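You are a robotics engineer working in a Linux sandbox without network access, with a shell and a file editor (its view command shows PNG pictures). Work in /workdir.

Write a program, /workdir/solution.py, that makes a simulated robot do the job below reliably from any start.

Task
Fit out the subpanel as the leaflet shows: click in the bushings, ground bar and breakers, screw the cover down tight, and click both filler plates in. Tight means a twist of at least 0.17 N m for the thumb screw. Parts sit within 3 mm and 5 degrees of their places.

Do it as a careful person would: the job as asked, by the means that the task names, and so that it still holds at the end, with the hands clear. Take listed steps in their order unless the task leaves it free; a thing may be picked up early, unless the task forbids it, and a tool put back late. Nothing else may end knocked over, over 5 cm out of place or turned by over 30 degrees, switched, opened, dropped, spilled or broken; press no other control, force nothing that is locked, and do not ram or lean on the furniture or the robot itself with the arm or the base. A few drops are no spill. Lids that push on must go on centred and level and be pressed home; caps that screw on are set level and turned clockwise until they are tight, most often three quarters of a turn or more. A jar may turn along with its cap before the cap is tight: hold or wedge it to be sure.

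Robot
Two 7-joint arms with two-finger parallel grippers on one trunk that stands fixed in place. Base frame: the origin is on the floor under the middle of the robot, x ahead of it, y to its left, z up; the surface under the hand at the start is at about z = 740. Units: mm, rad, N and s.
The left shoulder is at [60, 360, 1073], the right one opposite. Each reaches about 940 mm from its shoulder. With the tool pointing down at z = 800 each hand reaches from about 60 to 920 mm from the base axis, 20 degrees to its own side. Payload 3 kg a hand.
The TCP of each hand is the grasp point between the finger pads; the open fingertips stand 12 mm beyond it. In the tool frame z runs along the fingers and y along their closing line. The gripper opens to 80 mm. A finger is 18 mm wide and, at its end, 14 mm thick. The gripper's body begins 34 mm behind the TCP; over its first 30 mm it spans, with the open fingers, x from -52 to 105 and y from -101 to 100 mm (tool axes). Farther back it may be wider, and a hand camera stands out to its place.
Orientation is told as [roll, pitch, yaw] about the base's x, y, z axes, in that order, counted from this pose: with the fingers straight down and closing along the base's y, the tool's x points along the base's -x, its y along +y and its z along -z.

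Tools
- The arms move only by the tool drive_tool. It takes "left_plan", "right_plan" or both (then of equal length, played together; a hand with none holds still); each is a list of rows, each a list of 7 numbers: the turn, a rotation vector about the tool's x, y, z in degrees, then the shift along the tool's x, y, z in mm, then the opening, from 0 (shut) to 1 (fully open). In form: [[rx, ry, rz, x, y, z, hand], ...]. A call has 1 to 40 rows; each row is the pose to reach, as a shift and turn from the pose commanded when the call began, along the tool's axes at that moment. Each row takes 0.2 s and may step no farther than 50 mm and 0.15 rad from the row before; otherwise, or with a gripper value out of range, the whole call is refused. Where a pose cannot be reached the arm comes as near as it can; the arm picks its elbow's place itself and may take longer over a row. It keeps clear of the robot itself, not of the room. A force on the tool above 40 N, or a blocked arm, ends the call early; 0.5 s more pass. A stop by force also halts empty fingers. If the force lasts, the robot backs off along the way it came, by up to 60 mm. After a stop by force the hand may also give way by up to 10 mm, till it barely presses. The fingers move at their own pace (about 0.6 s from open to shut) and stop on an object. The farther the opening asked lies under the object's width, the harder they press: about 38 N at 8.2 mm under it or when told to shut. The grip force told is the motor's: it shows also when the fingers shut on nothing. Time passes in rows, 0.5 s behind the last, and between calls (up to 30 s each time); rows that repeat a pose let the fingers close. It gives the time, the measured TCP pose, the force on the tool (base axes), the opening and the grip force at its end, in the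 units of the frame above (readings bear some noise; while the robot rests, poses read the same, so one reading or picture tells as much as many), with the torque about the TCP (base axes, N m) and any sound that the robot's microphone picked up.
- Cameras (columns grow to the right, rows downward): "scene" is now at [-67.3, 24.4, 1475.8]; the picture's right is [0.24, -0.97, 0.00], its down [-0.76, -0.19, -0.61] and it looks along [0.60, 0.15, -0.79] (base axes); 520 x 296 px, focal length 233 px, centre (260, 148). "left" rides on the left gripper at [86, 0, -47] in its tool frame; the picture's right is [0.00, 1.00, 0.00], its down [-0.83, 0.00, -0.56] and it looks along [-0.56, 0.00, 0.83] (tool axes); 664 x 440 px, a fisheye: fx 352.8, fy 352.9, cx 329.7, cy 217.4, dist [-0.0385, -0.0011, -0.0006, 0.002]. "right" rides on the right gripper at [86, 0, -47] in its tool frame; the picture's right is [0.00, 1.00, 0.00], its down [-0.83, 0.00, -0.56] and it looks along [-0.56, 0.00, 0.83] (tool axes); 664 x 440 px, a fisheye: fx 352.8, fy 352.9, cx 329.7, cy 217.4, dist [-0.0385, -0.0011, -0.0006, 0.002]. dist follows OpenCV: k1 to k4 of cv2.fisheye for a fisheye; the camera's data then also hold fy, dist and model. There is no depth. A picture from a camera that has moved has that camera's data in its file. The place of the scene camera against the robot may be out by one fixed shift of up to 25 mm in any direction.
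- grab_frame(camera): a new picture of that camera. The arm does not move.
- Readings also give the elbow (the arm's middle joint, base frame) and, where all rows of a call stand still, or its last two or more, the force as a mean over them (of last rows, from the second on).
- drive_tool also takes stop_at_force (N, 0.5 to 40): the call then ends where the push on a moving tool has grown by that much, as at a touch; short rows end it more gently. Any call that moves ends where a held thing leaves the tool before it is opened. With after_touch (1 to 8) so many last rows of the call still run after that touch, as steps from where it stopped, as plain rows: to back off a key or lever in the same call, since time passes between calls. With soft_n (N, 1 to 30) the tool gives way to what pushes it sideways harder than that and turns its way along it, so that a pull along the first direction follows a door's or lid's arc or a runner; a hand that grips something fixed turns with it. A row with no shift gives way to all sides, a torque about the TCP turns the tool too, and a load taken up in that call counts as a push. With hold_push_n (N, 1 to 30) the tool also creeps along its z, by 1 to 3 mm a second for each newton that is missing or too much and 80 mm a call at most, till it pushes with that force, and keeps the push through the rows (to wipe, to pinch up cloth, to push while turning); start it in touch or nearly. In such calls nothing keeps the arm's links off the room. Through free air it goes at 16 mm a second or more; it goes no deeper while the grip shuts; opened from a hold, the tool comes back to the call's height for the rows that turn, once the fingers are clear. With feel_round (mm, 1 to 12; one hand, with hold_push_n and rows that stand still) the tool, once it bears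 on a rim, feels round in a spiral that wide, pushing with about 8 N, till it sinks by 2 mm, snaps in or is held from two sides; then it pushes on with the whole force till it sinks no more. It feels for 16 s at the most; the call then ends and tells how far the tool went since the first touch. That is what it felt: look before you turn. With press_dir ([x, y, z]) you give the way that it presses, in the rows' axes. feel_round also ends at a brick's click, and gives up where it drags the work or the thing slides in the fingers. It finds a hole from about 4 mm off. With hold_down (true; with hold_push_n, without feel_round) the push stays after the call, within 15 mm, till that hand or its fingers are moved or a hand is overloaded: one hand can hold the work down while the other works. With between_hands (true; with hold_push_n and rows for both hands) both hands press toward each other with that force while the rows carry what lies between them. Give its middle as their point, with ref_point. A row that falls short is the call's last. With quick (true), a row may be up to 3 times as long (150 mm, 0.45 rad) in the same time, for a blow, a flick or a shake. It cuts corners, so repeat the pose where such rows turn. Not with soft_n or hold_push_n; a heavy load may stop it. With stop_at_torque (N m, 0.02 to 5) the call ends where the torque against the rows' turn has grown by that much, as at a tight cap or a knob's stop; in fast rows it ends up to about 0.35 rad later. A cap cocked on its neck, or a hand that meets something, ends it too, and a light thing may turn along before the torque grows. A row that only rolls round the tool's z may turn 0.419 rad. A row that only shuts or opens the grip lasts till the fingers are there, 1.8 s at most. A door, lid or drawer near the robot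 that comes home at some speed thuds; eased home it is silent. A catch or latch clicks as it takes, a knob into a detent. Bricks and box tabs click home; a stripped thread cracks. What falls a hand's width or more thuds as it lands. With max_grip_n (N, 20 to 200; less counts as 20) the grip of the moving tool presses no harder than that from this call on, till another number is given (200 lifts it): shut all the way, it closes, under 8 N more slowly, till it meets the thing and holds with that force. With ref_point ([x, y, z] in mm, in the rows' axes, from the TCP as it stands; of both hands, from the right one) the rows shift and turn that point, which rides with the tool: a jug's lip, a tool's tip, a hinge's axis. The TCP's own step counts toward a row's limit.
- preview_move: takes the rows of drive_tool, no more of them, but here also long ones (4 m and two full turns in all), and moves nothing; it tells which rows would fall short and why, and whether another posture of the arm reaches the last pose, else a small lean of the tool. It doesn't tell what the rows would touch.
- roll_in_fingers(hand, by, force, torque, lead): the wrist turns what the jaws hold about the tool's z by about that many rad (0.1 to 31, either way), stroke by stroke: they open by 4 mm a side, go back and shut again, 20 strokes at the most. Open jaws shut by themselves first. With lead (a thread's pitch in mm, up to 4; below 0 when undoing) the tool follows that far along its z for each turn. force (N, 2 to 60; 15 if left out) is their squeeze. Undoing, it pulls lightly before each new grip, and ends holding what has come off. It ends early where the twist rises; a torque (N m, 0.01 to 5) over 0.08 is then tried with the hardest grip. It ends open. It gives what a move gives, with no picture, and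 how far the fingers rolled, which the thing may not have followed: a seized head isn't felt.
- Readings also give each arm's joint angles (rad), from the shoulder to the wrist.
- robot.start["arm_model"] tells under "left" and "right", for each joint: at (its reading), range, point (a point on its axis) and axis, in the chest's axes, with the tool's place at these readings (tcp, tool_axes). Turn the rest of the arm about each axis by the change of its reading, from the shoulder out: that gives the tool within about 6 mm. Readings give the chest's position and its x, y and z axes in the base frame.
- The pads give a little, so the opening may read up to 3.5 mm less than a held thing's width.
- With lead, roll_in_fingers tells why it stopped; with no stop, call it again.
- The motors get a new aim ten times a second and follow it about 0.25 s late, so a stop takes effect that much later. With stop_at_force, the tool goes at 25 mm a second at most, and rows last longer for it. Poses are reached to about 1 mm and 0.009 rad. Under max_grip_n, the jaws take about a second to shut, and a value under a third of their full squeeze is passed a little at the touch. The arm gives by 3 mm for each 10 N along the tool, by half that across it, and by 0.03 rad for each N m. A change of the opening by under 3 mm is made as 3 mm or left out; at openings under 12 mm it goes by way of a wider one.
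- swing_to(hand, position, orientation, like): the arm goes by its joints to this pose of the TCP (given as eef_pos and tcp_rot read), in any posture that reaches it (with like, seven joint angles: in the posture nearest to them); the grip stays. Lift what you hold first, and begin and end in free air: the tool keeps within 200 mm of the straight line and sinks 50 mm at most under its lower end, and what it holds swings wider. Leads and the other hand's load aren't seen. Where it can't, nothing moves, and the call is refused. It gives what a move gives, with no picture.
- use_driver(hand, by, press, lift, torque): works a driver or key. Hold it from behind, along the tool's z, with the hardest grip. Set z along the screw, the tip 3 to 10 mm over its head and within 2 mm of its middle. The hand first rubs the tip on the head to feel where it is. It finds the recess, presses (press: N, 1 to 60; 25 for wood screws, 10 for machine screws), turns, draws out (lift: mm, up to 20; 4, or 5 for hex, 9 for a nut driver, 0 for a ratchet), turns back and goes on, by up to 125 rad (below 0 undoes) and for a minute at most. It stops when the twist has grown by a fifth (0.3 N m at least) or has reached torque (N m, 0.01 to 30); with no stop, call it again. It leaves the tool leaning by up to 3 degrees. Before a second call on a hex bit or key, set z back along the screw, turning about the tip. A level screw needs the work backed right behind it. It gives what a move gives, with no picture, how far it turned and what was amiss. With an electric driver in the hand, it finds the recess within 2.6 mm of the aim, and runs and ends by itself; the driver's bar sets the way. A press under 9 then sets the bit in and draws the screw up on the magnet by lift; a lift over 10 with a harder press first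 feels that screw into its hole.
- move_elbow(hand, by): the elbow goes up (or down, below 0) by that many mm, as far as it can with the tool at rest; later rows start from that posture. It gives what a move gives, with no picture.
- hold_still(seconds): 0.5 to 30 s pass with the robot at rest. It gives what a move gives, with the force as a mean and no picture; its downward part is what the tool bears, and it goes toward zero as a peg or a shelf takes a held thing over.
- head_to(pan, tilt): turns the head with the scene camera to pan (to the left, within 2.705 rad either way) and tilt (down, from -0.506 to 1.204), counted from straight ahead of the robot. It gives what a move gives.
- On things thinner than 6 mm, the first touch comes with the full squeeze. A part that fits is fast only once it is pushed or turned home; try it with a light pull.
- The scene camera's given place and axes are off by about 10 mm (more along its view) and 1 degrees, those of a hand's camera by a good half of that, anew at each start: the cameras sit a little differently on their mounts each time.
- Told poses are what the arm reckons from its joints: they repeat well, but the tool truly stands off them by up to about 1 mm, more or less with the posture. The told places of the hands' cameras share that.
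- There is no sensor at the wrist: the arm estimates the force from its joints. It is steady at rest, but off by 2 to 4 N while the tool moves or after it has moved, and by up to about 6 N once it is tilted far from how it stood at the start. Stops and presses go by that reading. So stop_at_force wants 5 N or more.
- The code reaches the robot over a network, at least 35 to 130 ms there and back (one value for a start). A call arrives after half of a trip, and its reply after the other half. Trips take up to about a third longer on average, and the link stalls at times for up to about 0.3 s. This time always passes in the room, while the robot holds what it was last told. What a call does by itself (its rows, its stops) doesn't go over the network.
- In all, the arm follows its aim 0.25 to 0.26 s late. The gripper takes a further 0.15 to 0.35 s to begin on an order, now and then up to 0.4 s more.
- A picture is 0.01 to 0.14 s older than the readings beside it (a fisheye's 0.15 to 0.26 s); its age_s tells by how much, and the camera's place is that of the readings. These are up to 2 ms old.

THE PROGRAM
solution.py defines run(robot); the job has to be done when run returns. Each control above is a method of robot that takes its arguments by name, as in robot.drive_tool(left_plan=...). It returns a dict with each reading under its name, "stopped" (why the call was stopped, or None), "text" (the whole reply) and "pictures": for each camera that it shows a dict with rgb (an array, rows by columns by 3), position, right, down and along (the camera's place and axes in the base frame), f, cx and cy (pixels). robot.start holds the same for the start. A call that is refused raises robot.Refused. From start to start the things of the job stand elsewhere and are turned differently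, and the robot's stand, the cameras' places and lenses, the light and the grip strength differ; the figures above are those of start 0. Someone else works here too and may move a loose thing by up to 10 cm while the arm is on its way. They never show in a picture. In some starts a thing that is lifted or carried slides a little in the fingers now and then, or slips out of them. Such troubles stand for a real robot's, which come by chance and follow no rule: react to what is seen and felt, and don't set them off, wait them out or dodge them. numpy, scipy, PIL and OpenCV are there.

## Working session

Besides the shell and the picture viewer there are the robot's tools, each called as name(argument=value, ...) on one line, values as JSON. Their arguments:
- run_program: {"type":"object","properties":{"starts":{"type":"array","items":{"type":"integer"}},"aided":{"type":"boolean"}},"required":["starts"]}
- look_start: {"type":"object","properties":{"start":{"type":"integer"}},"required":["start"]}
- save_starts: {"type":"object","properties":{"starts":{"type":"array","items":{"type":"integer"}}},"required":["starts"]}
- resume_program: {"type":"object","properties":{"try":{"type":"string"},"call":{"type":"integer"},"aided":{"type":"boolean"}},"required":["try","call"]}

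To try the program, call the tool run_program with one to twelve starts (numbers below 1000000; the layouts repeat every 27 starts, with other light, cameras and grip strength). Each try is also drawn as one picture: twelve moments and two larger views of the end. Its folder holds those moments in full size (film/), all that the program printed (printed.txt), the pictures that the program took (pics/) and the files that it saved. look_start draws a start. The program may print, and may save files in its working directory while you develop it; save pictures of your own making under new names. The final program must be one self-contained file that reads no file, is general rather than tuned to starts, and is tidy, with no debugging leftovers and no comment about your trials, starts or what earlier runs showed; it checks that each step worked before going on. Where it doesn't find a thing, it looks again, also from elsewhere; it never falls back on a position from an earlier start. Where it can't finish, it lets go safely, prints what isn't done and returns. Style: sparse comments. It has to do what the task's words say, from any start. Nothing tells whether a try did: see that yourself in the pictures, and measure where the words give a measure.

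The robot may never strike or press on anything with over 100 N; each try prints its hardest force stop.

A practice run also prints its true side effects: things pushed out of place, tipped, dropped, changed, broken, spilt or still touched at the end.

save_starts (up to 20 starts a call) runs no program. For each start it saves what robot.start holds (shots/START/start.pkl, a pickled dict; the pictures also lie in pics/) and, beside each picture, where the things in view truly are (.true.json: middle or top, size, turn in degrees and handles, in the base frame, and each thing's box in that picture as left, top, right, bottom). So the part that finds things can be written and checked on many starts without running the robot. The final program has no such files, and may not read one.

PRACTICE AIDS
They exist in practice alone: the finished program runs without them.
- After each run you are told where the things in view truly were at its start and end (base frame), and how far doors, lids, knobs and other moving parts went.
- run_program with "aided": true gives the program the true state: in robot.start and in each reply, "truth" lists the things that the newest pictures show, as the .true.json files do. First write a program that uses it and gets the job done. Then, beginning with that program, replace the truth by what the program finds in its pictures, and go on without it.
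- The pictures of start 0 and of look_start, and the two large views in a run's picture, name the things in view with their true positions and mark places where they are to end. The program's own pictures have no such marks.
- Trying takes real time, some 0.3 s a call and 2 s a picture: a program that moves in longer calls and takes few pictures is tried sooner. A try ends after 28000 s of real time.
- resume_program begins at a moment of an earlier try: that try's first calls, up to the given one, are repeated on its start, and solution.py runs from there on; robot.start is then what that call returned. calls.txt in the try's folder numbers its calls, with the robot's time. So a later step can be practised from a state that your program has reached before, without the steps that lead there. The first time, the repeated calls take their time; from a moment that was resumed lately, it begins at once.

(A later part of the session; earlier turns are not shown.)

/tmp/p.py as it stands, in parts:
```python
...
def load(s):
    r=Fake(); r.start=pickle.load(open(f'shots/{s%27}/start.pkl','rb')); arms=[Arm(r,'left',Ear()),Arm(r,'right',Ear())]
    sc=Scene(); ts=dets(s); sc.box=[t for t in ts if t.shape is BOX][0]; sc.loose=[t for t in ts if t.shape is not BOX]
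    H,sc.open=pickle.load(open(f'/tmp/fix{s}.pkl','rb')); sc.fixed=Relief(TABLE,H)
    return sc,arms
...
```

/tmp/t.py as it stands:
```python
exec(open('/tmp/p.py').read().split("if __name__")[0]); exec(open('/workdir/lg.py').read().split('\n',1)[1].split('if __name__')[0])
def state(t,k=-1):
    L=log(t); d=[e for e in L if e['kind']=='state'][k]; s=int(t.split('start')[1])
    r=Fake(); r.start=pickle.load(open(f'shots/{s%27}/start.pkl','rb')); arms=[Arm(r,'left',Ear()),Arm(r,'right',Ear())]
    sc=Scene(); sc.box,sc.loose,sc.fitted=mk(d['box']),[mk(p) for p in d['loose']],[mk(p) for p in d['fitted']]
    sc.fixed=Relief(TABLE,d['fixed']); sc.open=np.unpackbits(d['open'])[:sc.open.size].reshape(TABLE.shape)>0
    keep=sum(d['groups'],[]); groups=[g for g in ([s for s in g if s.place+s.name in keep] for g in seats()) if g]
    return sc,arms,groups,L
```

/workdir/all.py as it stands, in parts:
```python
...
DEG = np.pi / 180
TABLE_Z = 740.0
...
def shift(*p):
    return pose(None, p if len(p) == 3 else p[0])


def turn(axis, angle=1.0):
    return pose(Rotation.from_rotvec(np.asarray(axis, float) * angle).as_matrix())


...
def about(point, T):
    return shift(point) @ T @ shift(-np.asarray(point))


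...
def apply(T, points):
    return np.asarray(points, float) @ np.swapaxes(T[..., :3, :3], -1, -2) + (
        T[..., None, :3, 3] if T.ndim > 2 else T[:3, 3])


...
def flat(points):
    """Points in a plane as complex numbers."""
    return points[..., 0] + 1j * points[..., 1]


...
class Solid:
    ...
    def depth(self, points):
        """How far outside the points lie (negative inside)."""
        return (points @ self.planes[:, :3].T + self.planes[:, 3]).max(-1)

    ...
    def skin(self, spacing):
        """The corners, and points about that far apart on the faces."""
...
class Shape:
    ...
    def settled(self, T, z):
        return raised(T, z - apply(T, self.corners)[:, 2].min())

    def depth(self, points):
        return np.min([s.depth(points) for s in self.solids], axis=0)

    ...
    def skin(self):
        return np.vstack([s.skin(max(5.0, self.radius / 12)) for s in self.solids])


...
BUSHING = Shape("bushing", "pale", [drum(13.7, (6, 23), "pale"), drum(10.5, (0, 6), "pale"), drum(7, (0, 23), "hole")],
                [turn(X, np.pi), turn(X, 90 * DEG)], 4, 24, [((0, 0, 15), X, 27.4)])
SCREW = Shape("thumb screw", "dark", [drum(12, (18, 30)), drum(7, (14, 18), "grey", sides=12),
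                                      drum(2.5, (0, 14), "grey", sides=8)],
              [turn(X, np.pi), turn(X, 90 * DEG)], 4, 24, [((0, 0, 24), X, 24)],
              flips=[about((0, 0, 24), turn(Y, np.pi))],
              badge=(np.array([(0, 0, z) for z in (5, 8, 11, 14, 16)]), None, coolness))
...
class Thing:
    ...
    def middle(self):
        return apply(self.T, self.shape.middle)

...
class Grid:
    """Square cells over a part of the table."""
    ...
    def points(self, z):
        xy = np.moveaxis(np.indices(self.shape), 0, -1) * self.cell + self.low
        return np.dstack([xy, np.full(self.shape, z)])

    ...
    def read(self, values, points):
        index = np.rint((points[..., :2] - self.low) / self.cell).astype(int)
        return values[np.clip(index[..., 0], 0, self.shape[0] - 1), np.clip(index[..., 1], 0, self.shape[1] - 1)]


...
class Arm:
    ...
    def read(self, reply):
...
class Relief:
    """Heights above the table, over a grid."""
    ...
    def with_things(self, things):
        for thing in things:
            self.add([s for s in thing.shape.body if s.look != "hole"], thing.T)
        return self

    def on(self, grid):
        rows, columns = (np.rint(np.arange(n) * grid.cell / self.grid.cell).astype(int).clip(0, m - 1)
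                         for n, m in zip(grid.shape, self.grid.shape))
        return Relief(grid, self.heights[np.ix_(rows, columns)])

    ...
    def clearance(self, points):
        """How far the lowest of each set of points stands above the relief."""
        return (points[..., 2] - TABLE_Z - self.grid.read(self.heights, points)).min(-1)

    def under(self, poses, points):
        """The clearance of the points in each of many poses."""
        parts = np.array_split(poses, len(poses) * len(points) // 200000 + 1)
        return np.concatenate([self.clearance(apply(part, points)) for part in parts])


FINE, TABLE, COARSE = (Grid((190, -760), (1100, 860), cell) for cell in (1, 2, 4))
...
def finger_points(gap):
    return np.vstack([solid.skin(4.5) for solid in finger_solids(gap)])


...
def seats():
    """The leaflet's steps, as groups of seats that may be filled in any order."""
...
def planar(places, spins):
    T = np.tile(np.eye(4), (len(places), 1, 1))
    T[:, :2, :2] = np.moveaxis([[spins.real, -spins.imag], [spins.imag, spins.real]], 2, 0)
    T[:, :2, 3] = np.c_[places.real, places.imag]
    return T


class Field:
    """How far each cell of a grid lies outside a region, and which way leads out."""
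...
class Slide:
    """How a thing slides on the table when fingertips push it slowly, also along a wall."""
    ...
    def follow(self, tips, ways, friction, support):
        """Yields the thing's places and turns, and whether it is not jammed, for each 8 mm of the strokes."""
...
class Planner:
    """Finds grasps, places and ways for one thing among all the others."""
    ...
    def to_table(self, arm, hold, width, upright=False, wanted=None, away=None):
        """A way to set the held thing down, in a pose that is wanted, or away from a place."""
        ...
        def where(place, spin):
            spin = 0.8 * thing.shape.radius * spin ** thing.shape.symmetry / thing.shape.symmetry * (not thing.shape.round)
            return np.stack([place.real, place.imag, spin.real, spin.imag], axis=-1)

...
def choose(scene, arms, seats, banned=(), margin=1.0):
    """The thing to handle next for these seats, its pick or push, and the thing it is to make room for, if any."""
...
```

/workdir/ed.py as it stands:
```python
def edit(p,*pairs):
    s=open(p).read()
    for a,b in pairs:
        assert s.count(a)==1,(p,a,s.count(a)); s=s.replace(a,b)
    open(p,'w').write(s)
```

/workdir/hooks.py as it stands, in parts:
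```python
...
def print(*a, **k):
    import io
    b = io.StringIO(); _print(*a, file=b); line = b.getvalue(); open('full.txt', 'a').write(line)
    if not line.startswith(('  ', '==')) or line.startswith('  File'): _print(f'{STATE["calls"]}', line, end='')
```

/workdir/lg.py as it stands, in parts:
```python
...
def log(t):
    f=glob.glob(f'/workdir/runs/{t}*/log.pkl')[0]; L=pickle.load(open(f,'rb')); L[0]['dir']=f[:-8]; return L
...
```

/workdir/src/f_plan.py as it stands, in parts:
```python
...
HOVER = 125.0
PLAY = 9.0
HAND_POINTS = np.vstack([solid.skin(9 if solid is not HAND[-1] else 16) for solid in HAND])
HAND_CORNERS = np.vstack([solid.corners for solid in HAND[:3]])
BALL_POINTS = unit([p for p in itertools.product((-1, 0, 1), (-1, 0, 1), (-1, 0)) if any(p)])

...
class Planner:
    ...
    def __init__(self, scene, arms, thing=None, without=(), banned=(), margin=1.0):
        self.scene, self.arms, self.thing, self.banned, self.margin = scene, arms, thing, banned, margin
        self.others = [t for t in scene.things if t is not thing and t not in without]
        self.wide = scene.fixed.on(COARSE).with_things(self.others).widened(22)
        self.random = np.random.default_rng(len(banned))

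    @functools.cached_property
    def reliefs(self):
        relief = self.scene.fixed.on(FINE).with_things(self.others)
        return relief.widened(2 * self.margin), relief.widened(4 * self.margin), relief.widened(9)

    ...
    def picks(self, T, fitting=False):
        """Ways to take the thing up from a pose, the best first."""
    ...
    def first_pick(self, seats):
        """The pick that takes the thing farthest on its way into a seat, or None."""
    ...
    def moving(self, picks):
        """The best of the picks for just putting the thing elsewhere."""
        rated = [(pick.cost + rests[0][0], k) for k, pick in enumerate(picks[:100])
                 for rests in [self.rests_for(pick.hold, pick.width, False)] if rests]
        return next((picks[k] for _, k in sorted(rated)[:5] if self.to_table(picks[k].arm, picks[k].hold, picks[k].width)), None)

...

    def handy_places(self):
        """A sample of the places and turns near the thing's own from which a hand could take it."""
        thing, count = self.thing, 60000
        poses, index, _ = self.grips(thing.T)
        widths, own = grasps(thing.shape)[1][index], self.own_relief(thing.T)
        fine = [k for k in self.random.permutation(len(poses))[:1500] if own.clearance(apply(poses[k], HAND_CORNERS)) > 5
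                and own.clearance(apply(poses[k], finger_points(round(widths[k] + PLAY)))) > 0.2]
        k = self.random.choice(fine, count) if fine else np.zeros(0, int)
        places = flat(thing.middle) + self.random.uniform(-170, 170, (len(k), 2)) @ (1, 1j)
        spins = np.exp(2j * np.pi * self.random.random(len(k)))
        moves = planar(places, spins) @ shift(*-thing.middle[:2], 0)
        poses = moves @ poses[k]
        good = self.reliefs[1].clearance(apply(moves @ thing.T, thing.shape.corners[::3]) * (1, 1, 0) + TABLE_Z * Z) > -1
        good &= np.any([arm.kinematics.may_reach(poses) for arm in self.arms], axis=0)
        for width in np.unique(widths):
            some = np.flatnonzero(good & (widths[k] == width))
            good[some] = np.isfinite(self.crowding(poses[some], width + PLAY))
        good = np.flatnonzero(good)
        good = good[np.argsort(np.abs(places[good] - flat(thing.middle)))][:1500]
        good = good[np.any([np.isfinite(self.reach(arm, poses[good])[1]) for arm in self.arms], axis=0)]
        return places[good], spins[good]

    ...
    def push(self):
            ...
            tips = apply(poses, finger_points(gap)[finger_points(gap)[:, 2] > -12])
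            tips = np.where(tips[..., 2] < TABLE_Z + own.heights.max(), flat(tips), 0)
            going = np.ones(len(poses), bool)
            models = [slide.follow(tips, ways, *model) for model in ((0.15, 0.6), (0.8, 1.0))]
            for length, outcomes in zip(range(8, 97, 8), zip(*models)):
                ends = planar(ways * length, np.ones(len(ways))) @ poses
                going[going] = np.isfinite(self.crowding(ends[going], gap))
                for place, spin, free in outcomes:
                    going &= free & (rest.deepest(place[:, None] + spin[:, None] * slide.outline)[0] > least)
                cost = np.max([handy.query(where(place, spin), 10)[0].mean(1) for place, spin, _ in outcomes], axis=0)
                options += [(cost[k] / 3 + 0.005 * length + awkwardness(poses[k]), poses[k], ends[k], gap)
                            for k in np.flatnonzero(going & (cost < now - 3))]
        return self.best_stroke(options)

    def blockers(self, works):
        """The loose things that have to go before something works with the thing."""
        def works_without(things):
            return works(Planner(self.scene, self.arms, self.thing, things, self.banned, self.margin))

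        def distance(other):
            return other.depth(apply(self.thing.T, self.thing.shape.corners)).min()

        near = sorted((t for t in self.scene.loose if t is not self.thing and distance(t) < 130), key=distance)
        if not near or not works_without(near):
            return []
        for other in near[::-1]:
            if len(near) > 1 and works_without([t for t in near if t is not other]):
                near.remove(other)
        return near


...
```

View /tmp/a.png

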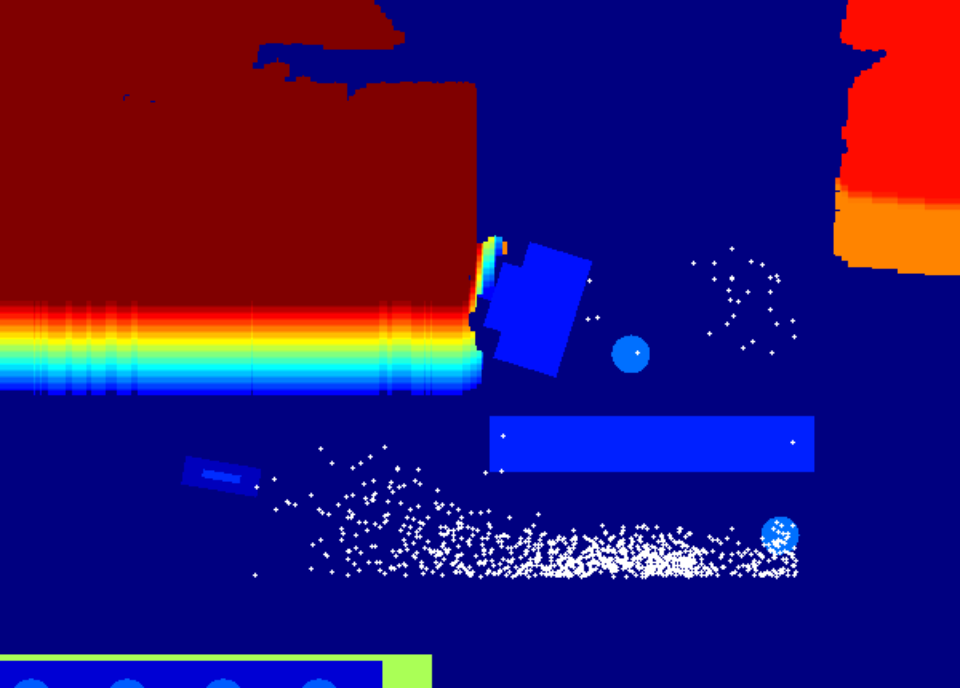

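```bash
cd /workdir; export OMP_NUM_THREADS=1 OPENBLAS_NUM_THREADS=1; (python /tmp/p.py $(seq 27 2 53) > /tmp/s1.txt 2>&1 &  python /tmp/p.py $(seq 28 2 53) > /tmp/s2.txt 2>&1; wait); cat /tmp/s1.txt /tmp/s2.txt | sort -n | grep -E "PUSH|AWAY|STUCK|TIGHT|NOWH" | cut -c1-520
```

```text
Still running in the background as job /tmp/bash_jobs.1000/2b7e60dafd8a (pid 10412).
```

```bash
cat /tmp/bash_jobs.1000/2b7e60dafd8a/stdout; cd /workdir; cat /tmp/s1.txt /tmp/s2.txt | wc -l
```

```text
27 67 s 35 picks bus0r0>0:0 bar2l7>pass>0:0 PUSH:pla@[708, 252]l23g24L80->14+72j/-37 PUSH:pla@[722, 324]l14g0L32->15-21j/-25 pla0l15>0:14
28 61 s 35 picks bus0r7>0:7 PUSH:bar@[783, -58]r8g80L40->-8-26j/10 PUSH:bar@[775, -84]r12g0L40->17-1j/15 PUSH:bar@[792, -85]r21g0L48->-20-21j/14 PUSH:bar@[773, -106]r16g24L56->7-31j/32 bar2r15>pass>0:0 pla0r0>0:0 pla0r52>0:52
29 60 s 38 picks bus0r7>0:7 PUSH:bar@[748, 173]l21g24L80->7+47j/48 bar1l0>pass>0:0 PUSH:bre@[754, -41]l22g80L24->-14-13j/10 PUSH:bre@[740, -54]r16g0L96->-16-83j/-33 scr1r0>pass>in0 pla0r14>0:15 pla0l7>0:7
31 58 s 37 picks PUSH:bar@[676, 245]l11g0L32->26-8j/3 bar2l0>pass>0:0 PUSH:bre@[758, -10]l18g80L80->34+42j/-33 PUSH:bre@[869, -237]r13g80L88->28-73j/8 pla0l0>0:0 pla0r0>0:0
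33 50 s 35 picks bus0r16>0:15 bus0r15>0:14 PUSH:bar@[766, 200]l17g80L24->-13+5j/-9 bar1l0>pass>0:0 PUSH:pla@[759, 88]l18g24L48->14+38j/-27 pla0l7>0:7
34 42 s 36 picks bus0r30>0:29 bar0l15>0:15 scr1r7>pass>in0 pla0r22>0:22 PUSH:pla@[715, 86]l17g80L96->13+68j/-1 pla0l15>0:15
35 32 s 32 picks bus0r22>0:22 PUSH:bar@[748, 203]l17g0L80->-3+70j/26 bar2l7>pass>0:0 pla0r7>0:7
36 52 s 36 picks PUSH:bar@[560, 173]r27g0L96->-90+17j/-6 bar1r0>pass>0:0 pla0l15>0:15 PUSH:pla@[712, 41]l19g0L56->11+44j/43 PUSH:pla@[724, 85]l20g80L80->5+75j/22 pla0l14>0:14
38 42 s 33 picks PUSH:bar@[771, 210]l14g80L80->-0+46j/-33 bar2l0>pass>0:0 scr1l0>pass>in0 scr1r0>pass>in0 pla0l14>0:14 pla0r7>0:7
39 88 s 39 picks PUSH:bar@[717, 10]l11g0L96->12+83j/19 PUSH:bar@[729, 93]l16g80L88->37+49j/55 bar2l0>pass>0:0 PUSH:bre@[909, -187]r19g80L16->-1-21j/12 scr0r15>AWAY:15 PUSH:bre@[908, -208]r15g80L48->2-9j/31 pla0l22>0:22 pla0l22>0:22
40 38 s 32 picks bar1l0>pass>0:0 pla0l15>0:15 PUSH:pla@[752, 249]l20g24L56->26+39j/-18 pla0l7>0:7
41 71 s 39 picks bus0r15>0:15 scr0r14>AWAY:15 bus0r37>0:37 bar2r0>pass>0:0 PUSH:bre@[755, -39]r14g24L24->17+8j/-9 PUSH:pla@[717, 64]l23g24L64->3+59j/11 pla0l22>0:22
42 59 s 36 picks bus0r14>0:14 bus0r14>0:14 PUSH:bar@[726, 121]l15g80L96->13+72j/26 bar1l15>pass>0:0 pla0l22>0:22 PUSH:pla@[721, -13]r22g80L88->22-30j/-5 pla0r15>0:15
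43 51 s 33 picks bar1l14>pass>0:0 pla0l22>0:22 PUSH:pla@[714, -64]r15g80L96->-17-90j/-21 pla0r22>0:22
44 35 s 33 picks bus0r14>0:14 PUSH:bar@[793, 246]l22g80L40->4+24j/24 bar1l7>pass>0:0 pla0l7>0:7 pla0l14>0:14
45 49 s 36 picks bus0r7>0:7 PUSH:bar@[774, 140]l12g80L64->-8+51j/5 bar2l22>pass>0:0 scr1r0>pass>in0 pla0l22>0:22 PUSH:pla@[729, -31]r12g80L64->3-54j/30 pla0r14>0:14
46 54 s 35 picks bus0r30>0:29 bre1r0>AWAY:0 scr1r0>pass>in0 PUSH:pla@[843, -86]r22g80L96->-30-79j/-44 pla0r0>0:0 PUSH:pla@[787, 4]l14g24L96->28+89j/-10 pla0l14>0:14
48 57 s 35 picks bus0r0>0:0 PUSH:bar@[717, 200]l22g80L72->15-59j/17 PUSH:bar@[732, 141]l17g0L64->41+27j/23 bar1l0>pass>0:0 TIGHT **STUCK thumb screw2@[892, -77]** pla0l7>0:7 pla0l22>0:22
49 66 s 38 picks bus0r7>0:7 PUSH:bar@[755, 8]l9g0L96->-18-87j/-15 PUSH:bar@[737, -78]r17g24L40->-27-7j/8 PUSH:bar@[710, -85]r24g80L32->14-11j/12 bar1r7>pass>0:0 PUSH:bre@[891, -250]r15g24L64->13+28j/-43 pla0l15>0:14
50 48 s 32 picks bus0r14>0:14 bar1l14>pass>0:0 PUSH:pla@[725, 7]r16g80L56->22-49j/-15 pla0r7>0:7
51 50 s 36 picks bus0r15>0:14 bar1l14>pass>0:0 scr1r0>pass>in0 pla0l15>0:15 PUSH:pla@[648, 263]l24g0L96->-80+27j/32 pla0l52>0:52
52 59 s 38 picks bus0r30>0:29 bus0l7>0:7 PUSH:bar@[774, 237]l25g80L96->-17+87j/-4 bar1l0>pass>0:0 pla0l7>0:7 PUSH:pla@[705, 102]l25g0L88->23+42j/35 PUSH:pla@[727, 144]l17g80L96->25+69j/67 pla0l14>0:14
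27
```

```bash
cd /workdir; export OMP_NUM_THREADS=1 OPENBLAS_NUM_THREADS=1; cat dev.py | head -20; cat > /tmp/pp.py <<'E'
exec(open('/tmp/t.py').read())
def logged(run,call):
    S=[e for e in log(run) if e['kind']=='state']; sc,arms,groups,L=state(run,[i for i,e in enumerate(S) if e['calls']==call][0]); return sc,arms,groups[0]
def from_dets(s,xy):
    sc,arms=load(s); t=min(sc.loose,key=lambda t:np.linalg.norm(t.middle[:2]-xy)); G=seats()
    k=max(i for i,g in enumerate(G) if g[0].name==t.name)
    for g in G[:k]:
        for seat in g:
            u=max((u for u in sc.loose if u.name==seat.name and u is not t),key=lambda u:-u.middle[0]); sc.loose.remove(u); u.T=sc.box.T@seat.home; sc.fitted.append(u)
    if t.shape is SCREW or t.shape is BUSHING: sc.loose=[u for u in sc.loose if u is t or u.name!=t.name]
    return sc,arms,G[k][:1]
CASES={'120':lambda:logged('035_start120',679),'39':lambda:from_dets(39,(909,-187)),'31':lambda:from_dets(31,(869,-237)),'49':lambda:from_dets(49,(891,-250)),
 '29':lambda:from_dets(29,(754,-41)),'41':lambda:from_dets(41,(755,-39)),'28':lambda:from_dets(28,(783,-58)),'49b':lambda:from_dets(49,(755,8)),'46':lambda:from_dets(46,(843,-86)),
 '52':lambda:from_dets(52,(705,102)),'36':lambda:from_dets(36,(712,41)),'39b':lambda:from_dets(39,(717,10)),'48':lambda:from_dets(48,(717,200)),'27':lambda:from_dets(27,(708,252)),'42':lambda:from_dets(42,(721,-13))}
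def trial(name,seed):
    sc,arms,group=CASES[name](); rng=np.random.default_rng(seed); out=[]; t0=time.time()
    globals()['RANDOM']=np.random.default_rng(seed)
    for t in sc.loose: t.T=about(t.middle,shift(*rng.normal(0,.7,2),0)@turn(Z,rng.normal(0,.015)))@t.T
    fails=0
    for n in range(14):
        ban=[('left',np.eye(4))]*(seed+n*7)
        res=choose(sc,arms,group,ban) or choose(sc,arms,group,ban,0.4)
        if not res:
            out.append('none'); fails+=1
            if fails>1: break
            continue
        t,p,goal=res
        if p.end is not None:
            own=Relief(Grid(t.middle-t.shape.radius-30,t.middle+t.shape.radius+30,1)).with_things([t]); c=flat(t.middle)
            sl=Slide(own,apply(p.T,finger_points(p.opening))[:,2].min()-740,Field(FINE,sc.fixed.on(FINE).with_things([sc.box]).heights>0),c); F=finger_points(p.opening); tips=apply(p.T[None],F[F[:,2]>-12]); tips=np.where(tips[...,2]<740+own.heights.max(),flat(tips),0)
            d=flat(p.end[:3,3]-p.T[:3,3]); pc,sp,ok=list(itertools.islice(sl.follow(tips+complex(*rng.normal(0,1,2)),np.array([d/abs(d)]),rng.uniform(.1,1),rng.uniform(.5,1.1)),int(round(abs(d)/8))))[-1]
            out.append(f'{(pc-c)[0]:.0f}/{np.angle(sp[0])/DEG:.0f}'); t.T=planar(pc,sp)[0]@shift(-c.real,-c.imag,0)@t.T
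        elif goal:
            st=Planner(sc,arms,t).to_table(p.arm,p.hold,p.width,away=goal.middle); t.T=t.shape.settled(st.T@st.hold,740); out.append('away:'+t.shape.name[-5:])
        else: out.append('OK'); break
    print(name,seed,int(time.time()-t0),'s',*out,'' if out[-1]=='OK' else '**FAIL**',flush=True)
for name in sys.argv[2:]:
    for seed in eval(sys.argv[1]): trial(name,seed)
E
(timeout 560 python /tmp/pp.py 'range(4)' 120 31 > /tmp/s1.txt 2>&1 & timeout 560 python /tmp/pp.py 'range(4)' 39 49 > /tmp/s2.txt 2>&1; wait); cat /tmp/s1.txt /tmp/s2.txt
```

```text
import glob,pickle,time,sys
exec(compile(''.join(open(f).read() for f in sorted(glob.glob('/workdir/src/*.py'))),'all.py','exec'))
open('/workdir/all.py','w').write(''.join(open(f).read() for f in sorted(glob.glob('/workdir/src/*.py'))))
np.set_printoptions(precision=2,suppress=True,linewidth=160)
def toolpose(r,h): return pose(Rotation.from_euler('xyz',r[h+'_tcp_rot']).as_matrix()@DOWN,r[h+'_eef_pos'])
def survey(f):
    o=pickle.load(open(f,'rb')); vs={'left':[],'right':[]}; tr={}
    for e in o:
        h=e['hand']; vs[h].append(View(e['pic'],toolpose(e['r'],h),e['r'][h+'_finger_gap'],np.zeros(6)))
        for t in e['truth'] or []: tr[tuple(t['centre'])]=t
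    for h in vs:
        d=np.mean([v.told[:3,3]-(v.tool@CAMERA)[:3,3] for v in vs[h]],0)
        gains=white_balance(vs[h])
        for v in vs[h]: v.told[:3,3]-=d; v.mount(np.zeros(6)); v.balance(gains)
    import json,re
    lay=int(re.search(r'start(\d+)',f).group(1))%27
    for g in glob.glob(f'/workdir/shots/{lay}/pics/*.true.json'):
        for t in json.load(open(g))['things']: tr.setdefault(tuple(t['centre']),t)
    return vs,list(tr.values())
import os
120 0 39 s 21-27j/22 1-7j/8 OK 
120 1 96 s 27-25j/16 2-8j/9 19-30j/40 none none **FAIL**
120 2 9 s 25-20j/50 OK 
120 3 19 s 15-18j/30 1-6j/13 OK 
31 0 11 s 30-60j/-2 OK 
31 1 20 s 24-31j/-18 10-59j/-26 OK 
31 2 20 s 18-23j/-12 12+15j/-1 OK 
31 3 21 s 28-32j/-11 6-36j/-7 OK 
39 0 46 s -1-23j/12 away:screw -1-19j/24 OK 
39 1 45 s 6-26j/10 away:screw 7-20j/15 OK 
39 2 9 s -3-5j/19 away:screw OK 
39 3 66 s 7-19j/12 away:screw 15-11j/20 OK 
49 0 12 s 20+48j/-31 OK 
49 1 21 s -4-83j/43 -5-21j/17 OK 
49 2 19 s -7-78j/37 -7-64j/22 OK 
49 3 21 s -14-83j/25 -5-17j/28 OK 
```

```bash
cd /workdir; export OMP_NUM_THREADS=1 OPENBLAS_NUM_THREADS=1; python - <<'E'
from ed import edit
s=open('src/f_plan.py').read()
a=s.index('    def blockers(self, works):')
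s=s[:a]+'''    def neighbours(self, within):
        """The loose things near the thing, the nearest first."""
        def distance(other):
            return other.depth(apply(self.thing.T, self.thing.shape.corners)).min()

        return sorted((t for t in self.scene.loose if t is not self.thing and distance(t) < within), key=distance)

    def blockers(self, works):
        """The loose things that have to go before something works with the thing."""
        def works_without(things):
            return works(Planner(self.scene, self.arms, self.thing, things, self.banned, self.margin))

        near = self.neighbours(130)
        if not near or not works_without(near):
            return []
        for other in near[::-1]:
            if len(near) > 1 and works_without([t for t in near if t is not other]):
                near.remove(other)
        return near


def choose(scene, arms, seats, banned=(), margin=1.0):
    """The thing to handle next for these seats, its pick or push, and the thing it is to make room for, if any."""
    def clearing(things, goal):
        for thing in things:
            if thing not in seen and len(seen) < 12:
                other = Planner(scene, arms, thing, (), banned, margin)
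                pick = other.moving(other.picks(thing.T))
                if pick:
                    return thing, pick, goal
                queue.append((other, goal))
                seen.append(thing)

    planners = [Planner(scene, arms, t, (), banned, margin) for t in scene.loose if t.name == seats[0].name]
    direct = [(pick, p.thing) for p in planners for pick in [p.direct(p.thing.T, seats)] if pick]
    if direct:
        pick, thing = min(direct, key=lambda option: option[0].cost)
        return thing, pick, None
    for planner in planners:
        pick = planner.first_pick(seats)
        if pick:
            return planner.thing, pick, None
    queue, seen = [(p, p.thing) for p in planners], [p.thing for p in planners]
    for planner, goal in queue:
        remote = planner.remoteness(flat(planner.thing.middle)) > FAR - 20
        choice = clearing(planner.blockers(lambda p: p.picks(p.thing.T)) + planner.neighbours(45) * bool(remote), goal)
        push = not choice and planner.push()
        choice = choice or push and (planner.thing, push, None) or clearing(planner.blockers(Planner.push), goal)
        if choice:
            return choice
'''
open('src/f_plan.py','w').write(s)
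edit('src/f_plan.py',
('''PLAY = 9.0
''','''PLAY = 9.0
FAR = 850.0     # from a shoulder; what is pushed farther may be lost
RANDOM = np.random.default_rng(0)
'''),
('''        self.random = np.random.default_rng(len(banned))
''',''),
('''    def handy_places(self):''','''    def remoteness(self, places):
        return np.min([np.abs(places - flat(arm.kinematics.points[0])) for arm in self.arms], axis=0)

    def handy_places(self):'''),
('''        good = self.reliefs[1].clearance(apply(moves @ thing.T, thing.shape.corners[::3]) * (1, 1, 0) + TABLE_Z * Z) > -1
''','''        between = np.linspace(flat(thing.middle), places, 12).T
        good = self.scene.fixed.clearance(np.dstack([between.real, between.imag, np.full(between.shape, TABLE_Z)])[:, 2:]) > -1
        good[good] = self.reliefs[1].under(shift(0, 0, TABLE_Z) @ np.diag([1, 1, 0, 1]) @ moves[good] @ thing.T, thing.shape.skin[::4]) > -1
'''),
('''                    going &= free & (rest''','''                    going &= self.remoteness(place) < max(FAR, self.remoteness(centre) + 8)
                    going &= free & (rest'''))
s=open('src/f_plan.py').read().replace('self.random','RANDOM'); open('src/f_plan.py','w').write(s)
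E
(timeout 570 python /tmp/pp.py 'range(6)' 120 31 > /tmp/s1.txt 2>&1 & timeout 570 python /tmp/pp.py 'range(6)' 39 49 > /tmp/s2.txt 2>&1; wait); cat /tmp/s1.txt /tmp/s2.txt
```

```text
120 0 22 s away:screw 8-19j/17 6-29j/30 OK 
120 1 30 s away:screw 9-15j/18 10-12j/13 OK 
120 2 10 s away:screw 8-12j/22 OK 
120 3 10 s away:screw 11-20j/31 OK 
120 4 9 s away:screw 8-15j/25 OK 
120 5 20 s away:screw 8-15j/15 -2-7j/15 OK 
31 0 10 s 30-60j/-2 OK 
31 1 20 s 24-31j/-18 9-40j/27 OK 
31 2 28 s 18-23j/-12 19-36j/-9 -13+18j/-32 OK 
31 3 19 s 28-32j/-11 2-64j/-5 OK 
31 4 9 s 10-91j/18 OK 
31 5 11 s 27-52j/17 OK 
39 0 23 s away:screw 12-28j/15 4-21j/23 OK 
39 1 10 s away:screw 8-25j/26 OK 
39 2 10 s away:screw 4-21j/46 OK 
39 3 11 s away:screw 6-25j/23 OK 
39 4 10 s away:screw 1-30j/27 OK 
39 5 18 s away:screw 9-29j/19 0-14j/24 OK 
49 0 22 s -16-78j/18 -7-43j/22 OK 
49 1 12 s away:screw 3-57j/62 OK 
49 2 23 s -7-78j/37 -9-34j/14 OK 
49 3 20 s -14-83j/25 5-48j/39 OK 
49 4 10 s 1+32j/-21 away:screw OK 
49 5 21 s -10-86j/21 -3-26j/33 OK 
```

```bash
cd /workdir; export OMP_NUM_THREADS=1 OPENBLAS_NUM_THREADS=1; (timeout 570 python /tmp/pp.py 'range(3)' 29 28 46 36 48 42 > /tmp/s1.txt 2>&1 & timeout 570 python /tmp/pp.py 'range(3)' 41 49b 52 39b 27 > /tmp/s2.txt 2>&1; wait); cat /tmp/s1.txt /tmp/s2.txt
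```

```text
29 0 13 s -29-86j/-17 OK 
29 1 21 s -16-28j/11 -23-77j/-8 OK 
29 2 11 s 15-15j/37 OK 
28 0 35 s -7-20j/9 -19-14j/19 5+4j/20 -16-37j/25 OK 
28 1 25 s -1-21j/-2 5-28j/-11 -17+4j/-27 11-30j/-23 OK 
28 2 25 s -1-41j/-12 -2-24j/-4 -14+2j/-27 5+23j/-47 OK 
46 0 9 s -4-41j/-31 OK 
46 1 8 s 4-41j/-16 OK 
46 2 8 s -36-77j/-90 OK 
36 0 15 s 22+39j/38 3+92j/29 OK 
36 1 19 s 29-73j/4 -4-78j/55 OK 
36 2 9 s 18+30j/62 OK 
48 0 15 s 6+89j/11 17+58j/58 OK 
48 1 6 s 35+22j/55 OK 
48 2 12 s 23-3j/22 38+18j/18 OK 
42 0 9 s -22-86j/-44 OK 
42 1 19 s 21+75j/-18 -0+61j/-37 OK 
42 2 8 s -8-84j/-41 OK 
41 0 13 s 16+1j/-11 OK 
41 1 21 s 7-5j/12 24-20j/29 OK 
41 2 10 s -23-52j/19 OK 
49b 0 23 s -17-78j/-31 1-30j/-36 OK 
49b 1 13 s -20-80j/-27 25-34j/-22 OK 
49b 2 7 s -25-84j/1 OK 
52 0 10 s 14+10j/16 OK 
52 1 11 s 30+80j/25 OK 
52 2 19 s 8-30j/-33 15+78j/-45 OK 
39b 0 14 s 6+74j/10 27+34j/66 OK 
39b 1 14 s 12+80j/16 31+38j/39 OK 
39b 2 11 s 19+36j/25 49+77j/19 OK 
27 0 9 s 26+31j/18 OK 
27 1 21 s 28-41j/-40 2-14j/-23 OK 
27 2 9 s 19+84j/-88 OK 
```

```bash
cd /workdir; sed -n 1,130p src/c_vision.py; sed -n 326,590p src/c_vision.py
```

```text
# ---------------------------------------------------------------- pictures

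CAMERA = pose(Rotation.from_matrix([[0, -0.8272, -0.562], [1, 0, 0], [0, -0.562, 0.8272]]).as_matrix(), (86, 0, -47))


def sample(image, pixels, border=0):
    flat = np.asarray(pixels, np.float32).reshape(-1, pixels.shape[-2] if pixels.ndim > 2 else 1, 2)
    values = cv2.remap(image, flat, None, cv2.INTER_LINEAR, borderValue=border)
    return values.reshape(pixels.shape[:-1] + image.shape[2:])


def grow(mask, radius):
    disc = cv2.getStructuringElement(cv2.MORPH_ELLIPSE, (2 * abs(radius) + 1,) * 2)
    return (cv2.dilate if radius > 0 else cv2.erode)(mask.astype(np.uint8), disc) > 0


class View:
    """A hand camera's fisheye picture, its place, and which pixels look like what."""

    def __init__(self, picture, tool, gap, mount, gains=1.0):
        self.rgb = np.asarray(picture["rgb"])
        axes = Rotation.from_matrix(np.c_[picture["right"], picture["down"], picture["along"]])
        self.told = pose(axes.as_matrix(), picture["position"])
        self.focal = np.array([picture["f"], picture["fy"]])
        self.centre = np.array([picture["cx"], picture["cy"]])
        self.dist = np.array(picture["dist"])
        self.tool, self.gap, self.plain = tool, gap, np.False_
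        self.mount(mount)
        self.balance(gains)

    def balance(self, gains):
        self.rgb = np.rint(self.rgb * gains).clip(0, 255).astype(np.uint8)
        self.classify()

    def mount(self, correction):
        self.T = self.told @ twist(correction)
        self.eye = self.T[:3, 3]

    def stretch(self, angle):
        k, a2 = self.dist, angle * angle
        return 1 + a2 * (k[0] + a2 * (k[1] + a2 * (k[2] + a2 * k[3])))

    def project(self, points):
        q = (points - self.eye) @ self.T[:3, :3]
        r = np.hypot(q[..., 0], q[..., 1]) + 1e-9
        angle = np.minimum(np.arctan2(r, q[..., 2]), 1.6)
        return q[..., :2] * (angle * self.stretch(angle) / r)[..., None] * self.focal + self.centre

    def on_plane(self, pixels, z):
        d = (pixels - self.centre) / self.focal
        angle = seen = np.hypot(d[:, 0], d[:, 1]) + 1e-9
        for _ in range(6):
            angle = seen / self.stretch(angle)
        rays = np.c_[d * (np.sin(angle) / seen)[:, None], np.cos(angle)] @ self.T[:3, :3].T
        return self.eye + rays * ((z - self.eye[2]) / rays[:, 2:])

    def cover(self, solids, T):
        """The pixels that the solids take up."""
        mask = np.zeros(self.rgb.shape[:2], np.uint8)
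        for solid in solids:
            pixels = self.project(apply(T, np.vstack([solid.corners, solid.edges[::2, 0]])))
            cv2.fillConvexPoly(mask, cv2.convexHull((pixels * 8).astype(np.int32)), 1, shift=3)
        return mask > 0

    def classify(self):
        image = cv2.GaussianBlur(self.rgb.astype(np.float32), (0, 0), 0.7)
        rows, columns = np.indices(image.shape[:2])
        self.valid = np.hypot(columns - self.centre[0], rows - self.centre[1]) < 1.02 * self.focal[0]
        self.valid[:2] = self.valid[-2:] = self.valid[:, :2] = self.valid[:, -2:] = False
        self.valid &= ~grow(self.cover(finger_solids(round(self.gap)), self.tool), 14)
        r, g, b = np.moveaxis(image, 2, 0)
        total = r + g + b
        warmth = (r - b) / (total + 10)
        yellowness = (2 * g - r - b) / (total + 10)
        brown = self.valid & (warmth > 0.09) & (warmth < 0.3) & (np.abs(yellowness) < 0.07)
        usual, tint, self.level = 0.17, 0.0, 330.0
        if brown.sum() > 3000:
            usual, tint, self.level = (np.median(values[brown]) for values in (warmth, yellowness, total))
        self.brown = self.level / 3 * (1 + np.array([1.55, 0, -1.55]) * usual + np.array([-0.5, 1, -0.5]) * tint)
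        warm = warmth > usual - 0.07 + np.clip(0.55 - total / self.level, 0, 0.3) * 0.4
        toggle = (warmth > usual + 0.12) | warm & (yellowness > tint + 0.06) & (total > 0.6 * self.level)
        toggle |= (chroma(image) > 0.3) & ((g > 1.15 * r) | (b > 1.25 * r))
        toggle |= warm & grow(grow(grow(grow(toggle, -1), 1), 5), -5)
        self.looks = {
            "table": warm & ~toggle,
            "bare": grow(warm & ~toggle, -1),
            "brownish": (warmth > usual - 0.08) & ~toggle,
            "toggle": toggle,
            "dark": ~warm & ~toggle & (total < 0.7 * self.level),
            "pale": ~warm & ((total > 0.7 * self.level) & ~toggle | (g > 1.1 * r) & (g > 1.1 * b)),
            "grey": ~warm,
        }
        for mask in self.looks.values():
            mask &= self.valid
        self.image = image * (330 / self.level)

    def against(self, ground, things, look):
        """A copy in which the plain parts of the cover or of the box's inside pass for table."""
        body = ground.shape.body
        level = apply(ground.T, body[0].corners)[:, 2].max()
        details = self.cover([s for s in body if s.look != "plain" and (s.look != "pale" or look == "pale")], ground.T)
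        for thing in things:
            if thing is not ground and (thing.middle - self.eye) @ self.T[:3, 2] > 30:
                details |= self.cover([s for s in thing.shape.solids if apply(thing.T, s.corners)[:, 2].max() > level], thing.T)
        plain = self.cover(body[:1], ground.T) & ~grow(details, 2) & self.valid
        if plain.sum() < 500:
            return self
        total = self.image.sum(2)
        usual = np.median(total[plain])
        weight = (usual + 160 - total) / 120 if look == "pale" else (total / usual - 0.42) / 0.35
        weight = (weight.clip(0, 1) * plain * ~self.looks["toggle"])[..., None]
        view = copy.copy(self)
        view.rgb = self.rgb + weight * (self.brown - self.rgb)
        view.plain = self.plain | plain
        view.classify()
        return view


def white_balance(views):
    """Gains for red, green and blue that give the table, which fills most of the views, its usual brown."""
    colours = np.log(np.vstack([view.image[view.valid][::50] for view in views]) + 1)
    colours -= colours[:, 1:2]
    table = np.median(colours, axis=0)
    for spread in (0.2, 0.1, 0.1):
        table = np.median(colours[np.linalg.norm(colours - table, axis=1) < spread], axis=0)
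    return np.exp((0.24, 0, -0.29) - table)



def taken_by(things, views):
    """For each view, the pixels that the things take up."""
    taken = {view: np.zeros(view.valid.shape, bool) for view in views}
    for view, thing in itertools.product(views, things):
        way = thing.middle - view.eye
        if way @ view.T[:3, 2] > 0.2 * np.linalg.norm(way):
            taken[view] |= view.cover(thing.shape.solids, thing.T)
    return {view: grow(mask, 2) & ~view.plain for view, mask in taken.items()}


def views_of(taken, thing, most=7):
    """The nearest of the views that look down on a thing and have much of it clear."""
    points, merit = apply(thing.T, thing.shape.skin[::5]), {}
    for view, other in taken.items():
        way = view.eye - thing.middle
        if np.hypot(*way[:2]) < 1.5 * way[2]:
            clear = sample((view.valid & ~other).view(np.uint8), view.project(points)).mean()
            if clear > 0.3:
                merit[view] = clear / np.linalg.norm(way)
    return {view: taken[view] for view in sorted(merit, key=merit.get, reverse=True)[:most]}


def badge_score(shape, T, taken):
    """How strongly the views show the badge's colour where this pose puts it, and on how much ground."""
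    points, facing, measure = shape.badge
    total = weights = 1e-9
    for view, other in taken.items():
        eye, pixels = apply(inv(T), view.eye), view.project(apply(T, points))
        weight = (sample((view.valid & ~other).view(np.uint8), pixels) > 0) * (300 / np.linalg.norm(eye)) ** 2
        weight *= ~hidden_by([s for s in shape.solids if s.look != "grey"], eye, points)
        if facing is not None:
            weight *= np.clip(unit(eye - points) @ facing - 0.15, 0, 1)
        total, weights = total + weight @ measure(sample(view.image, pixels)), weights + weight.sum()
    return total / weights, weights / len(points)


def toggle_colour(thing, views):
    """The name of a breaker's toggle colour, or None if too little of it shows."""
    toggle = [s for s in thing.shape.solids if s.look == "toggle"]
    pixels = np.vstack([view.image[view.cover(toggle, thing.T) & grow(view.looks["toggle"], -1)] for view in views])
    if len(pixels) < 8:
        return None
    r, g, b = np.median(pixels / pixels.sum(1, keepdims=True), axis=0)
    if b > max(r, g):
        return "blue"
    if g > 1.15 * r:
        return "green"
    if thing.shape is WIDE:
        return "orange"
    return "red" if g - b < 0.35 * (r - b) else "yellow"


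def inspect(thing, taken):
    """Settles what an outline leaves open: which way round a thing lies, and a breaker's colour."""
    shape = thing.shape
    if shape.round and abs(thing.T[2, 2]) < 0.9:
        thing.T = thing.T @ turn(Z, -np.arctan2(thing.T[2, 0], thing.T[2, 1]))
    foot = apply(thing.T, shape.corners)[:, 2].min()
    for flip in shape.flips:
        other = shape.settled(thing.T @ flip, foot)
        if abs(other[2, 3] - (thing.T @ flip)[2, 3]) < 2.5:
            (now, ground), (then, other_ground) = (badge_score(shape, T, taken) for T in (thing.T, other))
            if other_ground > 0.05 and then > (now + 0.02 if ground > 0.05 else 0.2):
                thing.T = other
            elif ground > 0.05 > other_ground and now < 0.05 and shape is BAR:
                thing.T = other
    if shape in (NARROW, WIDE):
        thing.colour = toggle_colour(thing, taken) or thing.colour


# ---------------------------------------------------------------- finding things

def votes(views, points, masks):
    """For points in space: the weight of the views that show them (first mask), and the share with each
    further mask set."""
    sums = 0
    for view in views:
        way = view.eye - points
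        steep = np.hypot(way[..., 0], way[..., 1]) < 1.5 * way[..., 2]
        layers = np.dstack(masks(view)).astype(np.float32)
        weight = steep * 300 / np.linalg.norm(way, axis=-1)
        sums = sums + sample(layers * layers[..., :1], view.project(points)) * weight[..., None]
    return sums[..., 0], *np.moveaxis(sums[..., 1:] / (sums[..., :1] + 0.2), -1, 0)


LEVELS = {"dark": (4, 13, 25, 45), "grey": (4, 13, 25, 45), "pale": (5, 9.5, 13.5, 21)}


@functools.lru_cache(None)
def templates(shape, cell):
    """For each way of resting: the poses at the origin, their sections at the levels, and the same with a rim."""
    n = int(shape.radius / cell) + 4
    cells = np.stack([Grid((-n * cell,) * 2, (n * cell,) * 2, cell).points(z) for z in LEVELS[shape.look]], axis=2)
    sets = []
    for rest in shape.rests:
        points = apply(inv(rest), cells)
        depth = shape.depth(points)
        inside = (depth < 0).astype(np.float32)
        for solid in shape.solids:
            if solid.look in ("toggle", "hole"):
                inside[solid.depth(points) < 0.5] = 0
        rimmed = inside - np.float32(0.25) * ((depth > 0.7 * cell) & (depth < 2.2 * cell))
        yaws = np.arange(0, 360, 360 if shape.round and abs(rest[2, 2]) > 0.9 else 10 if shape.radius < 55 else 5)
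        warps = [cv2.getRotationMatrix2D((n, n), float(yaw), 1) for yaw in yaws]
        sets.append(([turn(Z, yaw * DEG) @ rest for yaw in yaws],
                     *([cv2.warpAffine(layers, M, (2 * n + 1,) * 2) for M in warps] for layers in (inside, rimmed))))
    return n, sets


def candidates(shape, evidence, grid, window):
    """Resting poses, within a window of the grid, in which the shape fills what the views leave uncarved."""
    n, sets = templates(shape, grid.cell)
    rows, columns = window
    crop = np.pad(evidence, ((n, n), (n, n), (0, 0)))[rows.start:rows.stop + 2 * n, columns.start:columns.stop + 2 * n]
    found = []
    for poses, insides, rimmed in sets:
        volume = insides[0].sum()
        if evidence[window].clip(0).sum() < 0.3 * volume:
            continue
        scores = np.array([cv2.matchTemplate(crop, kernel, cv2.TM_CCORR) for kernel in rimmed])
        least = (0.2 if shape is BAR else 0.4) * volume
        tops = (scores == ndimage.maximum_filter(scores, (5, 7, 7), mode="wrap")) & (scores > least)
        for k, i, j in np.argwhere(tops):
            if (crop[i:i + 2 * n + 1, j:j + 2 * n + 1] * insides[k]).sum() > 0.4 * least:
                T = shift(*grid.place(rows.start + i, columns.start + j), TABLE_Z) @ poses[k]
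                found.append((scores[k, i, j], Thing(shape, T)))
    return found


def detect(views, grid, shapes, known, allowed):
    """The things of these shapes that rest on the grid's part of the table, besides the known ones."""
    taken = taken_by(known, views)
    options, things = [], []
    for look in sorted({shape.look for shape in shapes}):
        layers = []
        for z in LEVELS[look]:
            _, bare, alike = votes(views, grid.points(TABLE_Z + z),
                                   lambda view: (view.valid & ~taken[view], view.looks["table"], view.looks[look]))
            carved = (1.5 if look == "pale" else 3) * np.clip(2.5 * bare - 0.15, 0, 1)
            layers.append(np.minimum(1, 2.2 * alike) * allowed - carved)
        evidence = np.dstack(layers).astype(np.float32)
        blobs = ndimage.label(grow(grow(evidence[..., :3].max(2) > 0.45, -1), 4))[0]
        for window, shape in itertools.product(ndimage.find_objects(blobs), shapes):
            options += candidates(shape, evidence, grid, window) if shape.look == look else []
    options.sort(key=lambda option: -option[0])

    def accept(thing):
        if agreement(thing.shape, thing.T, views_of(taken, thing))[1] > 0.45:
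            if not any(thing.overlaps(other) for other in known + things):
                things.append(thing)
                for view, mask in taken_by([thing], views).items():
                    taken[view] |= mask
                options[:] = [c for c in options if thing.depth(c[1].middle) > 0]

    doubtful = []
    while options:
        top, first = options[0]
        rivals = [c for c in options if c[0] > 0.45 * top
                  and np.linalg.norm((c[1].middle - first.middle)[:2]) < 0.6 * first.shape.radius][:16]
        options[:] = [c for c in options if c not in rivals]
        seen_in, merits = views_of(taken, first), {}
        for _, thing in rivals if len(seen_in) > 1 else ():
            if agreement(thing.shape, thing.T, dict(list(seen_in.items())[:3]))[1] < 0.3:
                continue
            thing.T, thing.share = fit(thing.shape, thing.T, seen_in, reaches=(2.5 * grid.cell, 1.5 * grid.cell, 1.5))
            gain, new, bare = agreement(thing.shape, thing.T, seen_in)
            if DEBUG: print('   ', thing.name, thing.T[2, :3], thing.middle, round(thing.share, 2), round(gain), round(new, 2), round(bare, 2))
            if thing.share > 0.33 and new > 0.45 and bare < 0.17 and grid.read(allowed, thing.middle):
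                if not any(thing.overlaps(other) for other in known + things):
                    merits[thing] = gain * thing.share ** 1.5
        if merits and max(merits, key=merits.get).share > 0.5:
            accept(max(merits, key=merits.get))
        else:
            doubtful += merits
    for thing in sorted(doubtful, key=lambda t: -t.share - t.shape.radius / 300):
        accept(thing)
    for thing in things:
        polish(thing, views, known + things)
    return things


def stray_poses(shape, taken, centre, ground):
    """Poses at any tilt in which a shape, lying on the ground's relief, fills what the views leave unexplained."""
    random, clues = np.random.default_rng(0), []
    edges = random.permutation(np.vstack([s.edges[:, 0] for s in shape.solids if s.look != "hole"]))[:160]
    toggle = [np.vstack([s.skin(6), shape.badge[0]]) for s in shape.solids if s.look == "toggle"]
    for view, other in taken.items():
        size = np.linalg.norm(view.eye - centre) / view.focal[0]
        slopes = np.gradient(cv2.GaussianBlur(view.image @ toward_table(shape), (0, 0), 1.2))
        rim = cv2.Canny(*(np.int16(100 * slope) for slope in slopes[::-1]), 120, 240, L2gradient=True) > 0
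        rim &= grow(view.looks[shape.look], 2) & view.valid & ~other & ~grow(view.looks["toggle"], 5)
        for mask, points, count in ((rim, edges, 30), *((grow(view.looks["toggle"] & ~other, -1), t, 10) for t in toggle)):
            pixels = np.argwhere(mask)[:, ::-1]
            pixels = pixels[np.linalg.norm(pixels - view.project(centre), axis=1) * size < 1.4 * shape.radius + 10]
            clues += [(view, size, points, random.permutation(pixels)[:count])] * (len(pixels) > 5)
    if len(clues) < 3:
        return []
    beyond = {view: ndimage.distance_transform_edt(view.looks["bare"]).astype(np.float32) for view in taken}
    limit = 0.3 * shape.radius

    def rate(poses):
        poses[:, 2, 3] -= ground.clearance(apply(poses, np.vstack([shape.corners, edges])))
        cost = 0
        for view, size, points, pixels in clues:
            drawn = view.project(apply(poses, points))
            missed = np.abs(flat(drawn)[:, :, None] - flat(pixels)).min(1)
            cost += (missed * size).clip(0, limit).sum(1) / 30
            if points is edges:
                cost += 4 * (sample(beyond[view], drawn) * size).clip(0, limit).mean(1)
        return cost

    poses = np.array([shift(centre + random.normal(0, 0.2 * shape.radius, 3)) @ pose(R) @ shift(-shape.middle)
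                      for R in Rotation.random(1500, rng=random).as_matrix()])
    for scale, count in zip((1, 0.8, 0.6, 0.4, 0.3, 0.2, 0), (60, 40, 25, 16, 12, 10, 8)):
        best = []
        for T in poses[np.argsort(rate(poses))]:
            if len(best) < count and all(np.abs(apply(T - U, shape.corners)).max() > 0.3 * shape.radius for U in best):
                best.append(T)
        poses = np.array([about(apply(T, shape.middle), twist(step)) @ T for T in best for step in scale * np.vstack(
            [np.zeros(6), random.normal(0, [0.25] * 3 + [0.2 * shape.radius] * 3, (600 // count, 6))])])
    return best


def detect_stray(views, grid, shape, known, allowed, ground):
    """A thing of this shape that leans, or lies on something, or None."""
    taken, merits = taken_by(known, views), {}
    floor = ndimage.gaussian_filter(ground.grid.read(ground.heights, grid.points(0)), 1.5)
    points = grid.points(TABLE_Z) + (floor + min(0.4 * shape.radius, 15))[..., None] * Z
    _, bare, alike = votes(views, points, lambda view: (view.valid, view.looks["table"], view.looks[shape.look] & ~taken[view]))
    evidence = ndimage.gaussian_filter((alike - bare).clip(0) * allowed, 0.3 * shape.radius / grid.cell)
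    for _ in range(2):
        centre, likely = points[np.unravel_index(evidence.argmax(), grid.shape)], evidence.max() > 0.06
        evidence[np.linalg.norm((points - centre)[..., :2], axis=2) < 1.5 * shape.radius] = 0
        seen_in = views_of(taken, Thing(shape, shift(centre - shape.middle)))
        for T in stray_poses(shape, seen_in, centre, ground) if likely and len(seen_in) > 2 else ():
            T, share = fit(shape, T, seen_in, FREE, (5, 4, 3, 2, 1.5))
            gain, new, bare = agreement(shape, T, seen_in)
            if DEBUG: print('   ', shape.name, T[2, :3], apply(T, shape.middle), round(share, 2), round(gain), round(new, 2), round(bare, 2))
            if share > 0.35 and new > 0.5 and bare < 0.1 and ground.clearance(apply(T, shape.skin)) > -8:
                merits[Thing(shape, T, share=share)] = gain * share ** 1.5
    thing = max(merits, key=merits.get, default=None)
    if thing:
        inspect(thing, views_of(taken, thing))
    return thing


def polish(thing, views, things):
    """Fits a thing again among its neighbours, and lets it lean or stand higher if the views insist."""
    near = [t for t in things if t is not thing and np.linalg.norm(t.middle - thing.middle) < t.shape.radius + 150]
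    seen_in = views_of(taken_by(near, views), thing)
    if not seen_in:
        return
    thing.T, thing.share = fit(thing.shape, thing.T, seen_in, reaches=(3, 1.5))
    if thing.shape in PARTS and thing.share < 0.85:
        T, share = fit(thing.shape, thing.T, seen_in, FREE, (5, 4, 3, 2, 1.5))
        moved = apply(T, thing.shape.corners)[:, 2] - apply(thing.T, thing.shape.corners)[:, 2]
        if share > thing.share + 0.12 and moved.max() > 2.5 and moved.min() > -2.5:
            thing.T, thing.share = T, share
    inspect(thing, seen_in)
DEBUG=0
```

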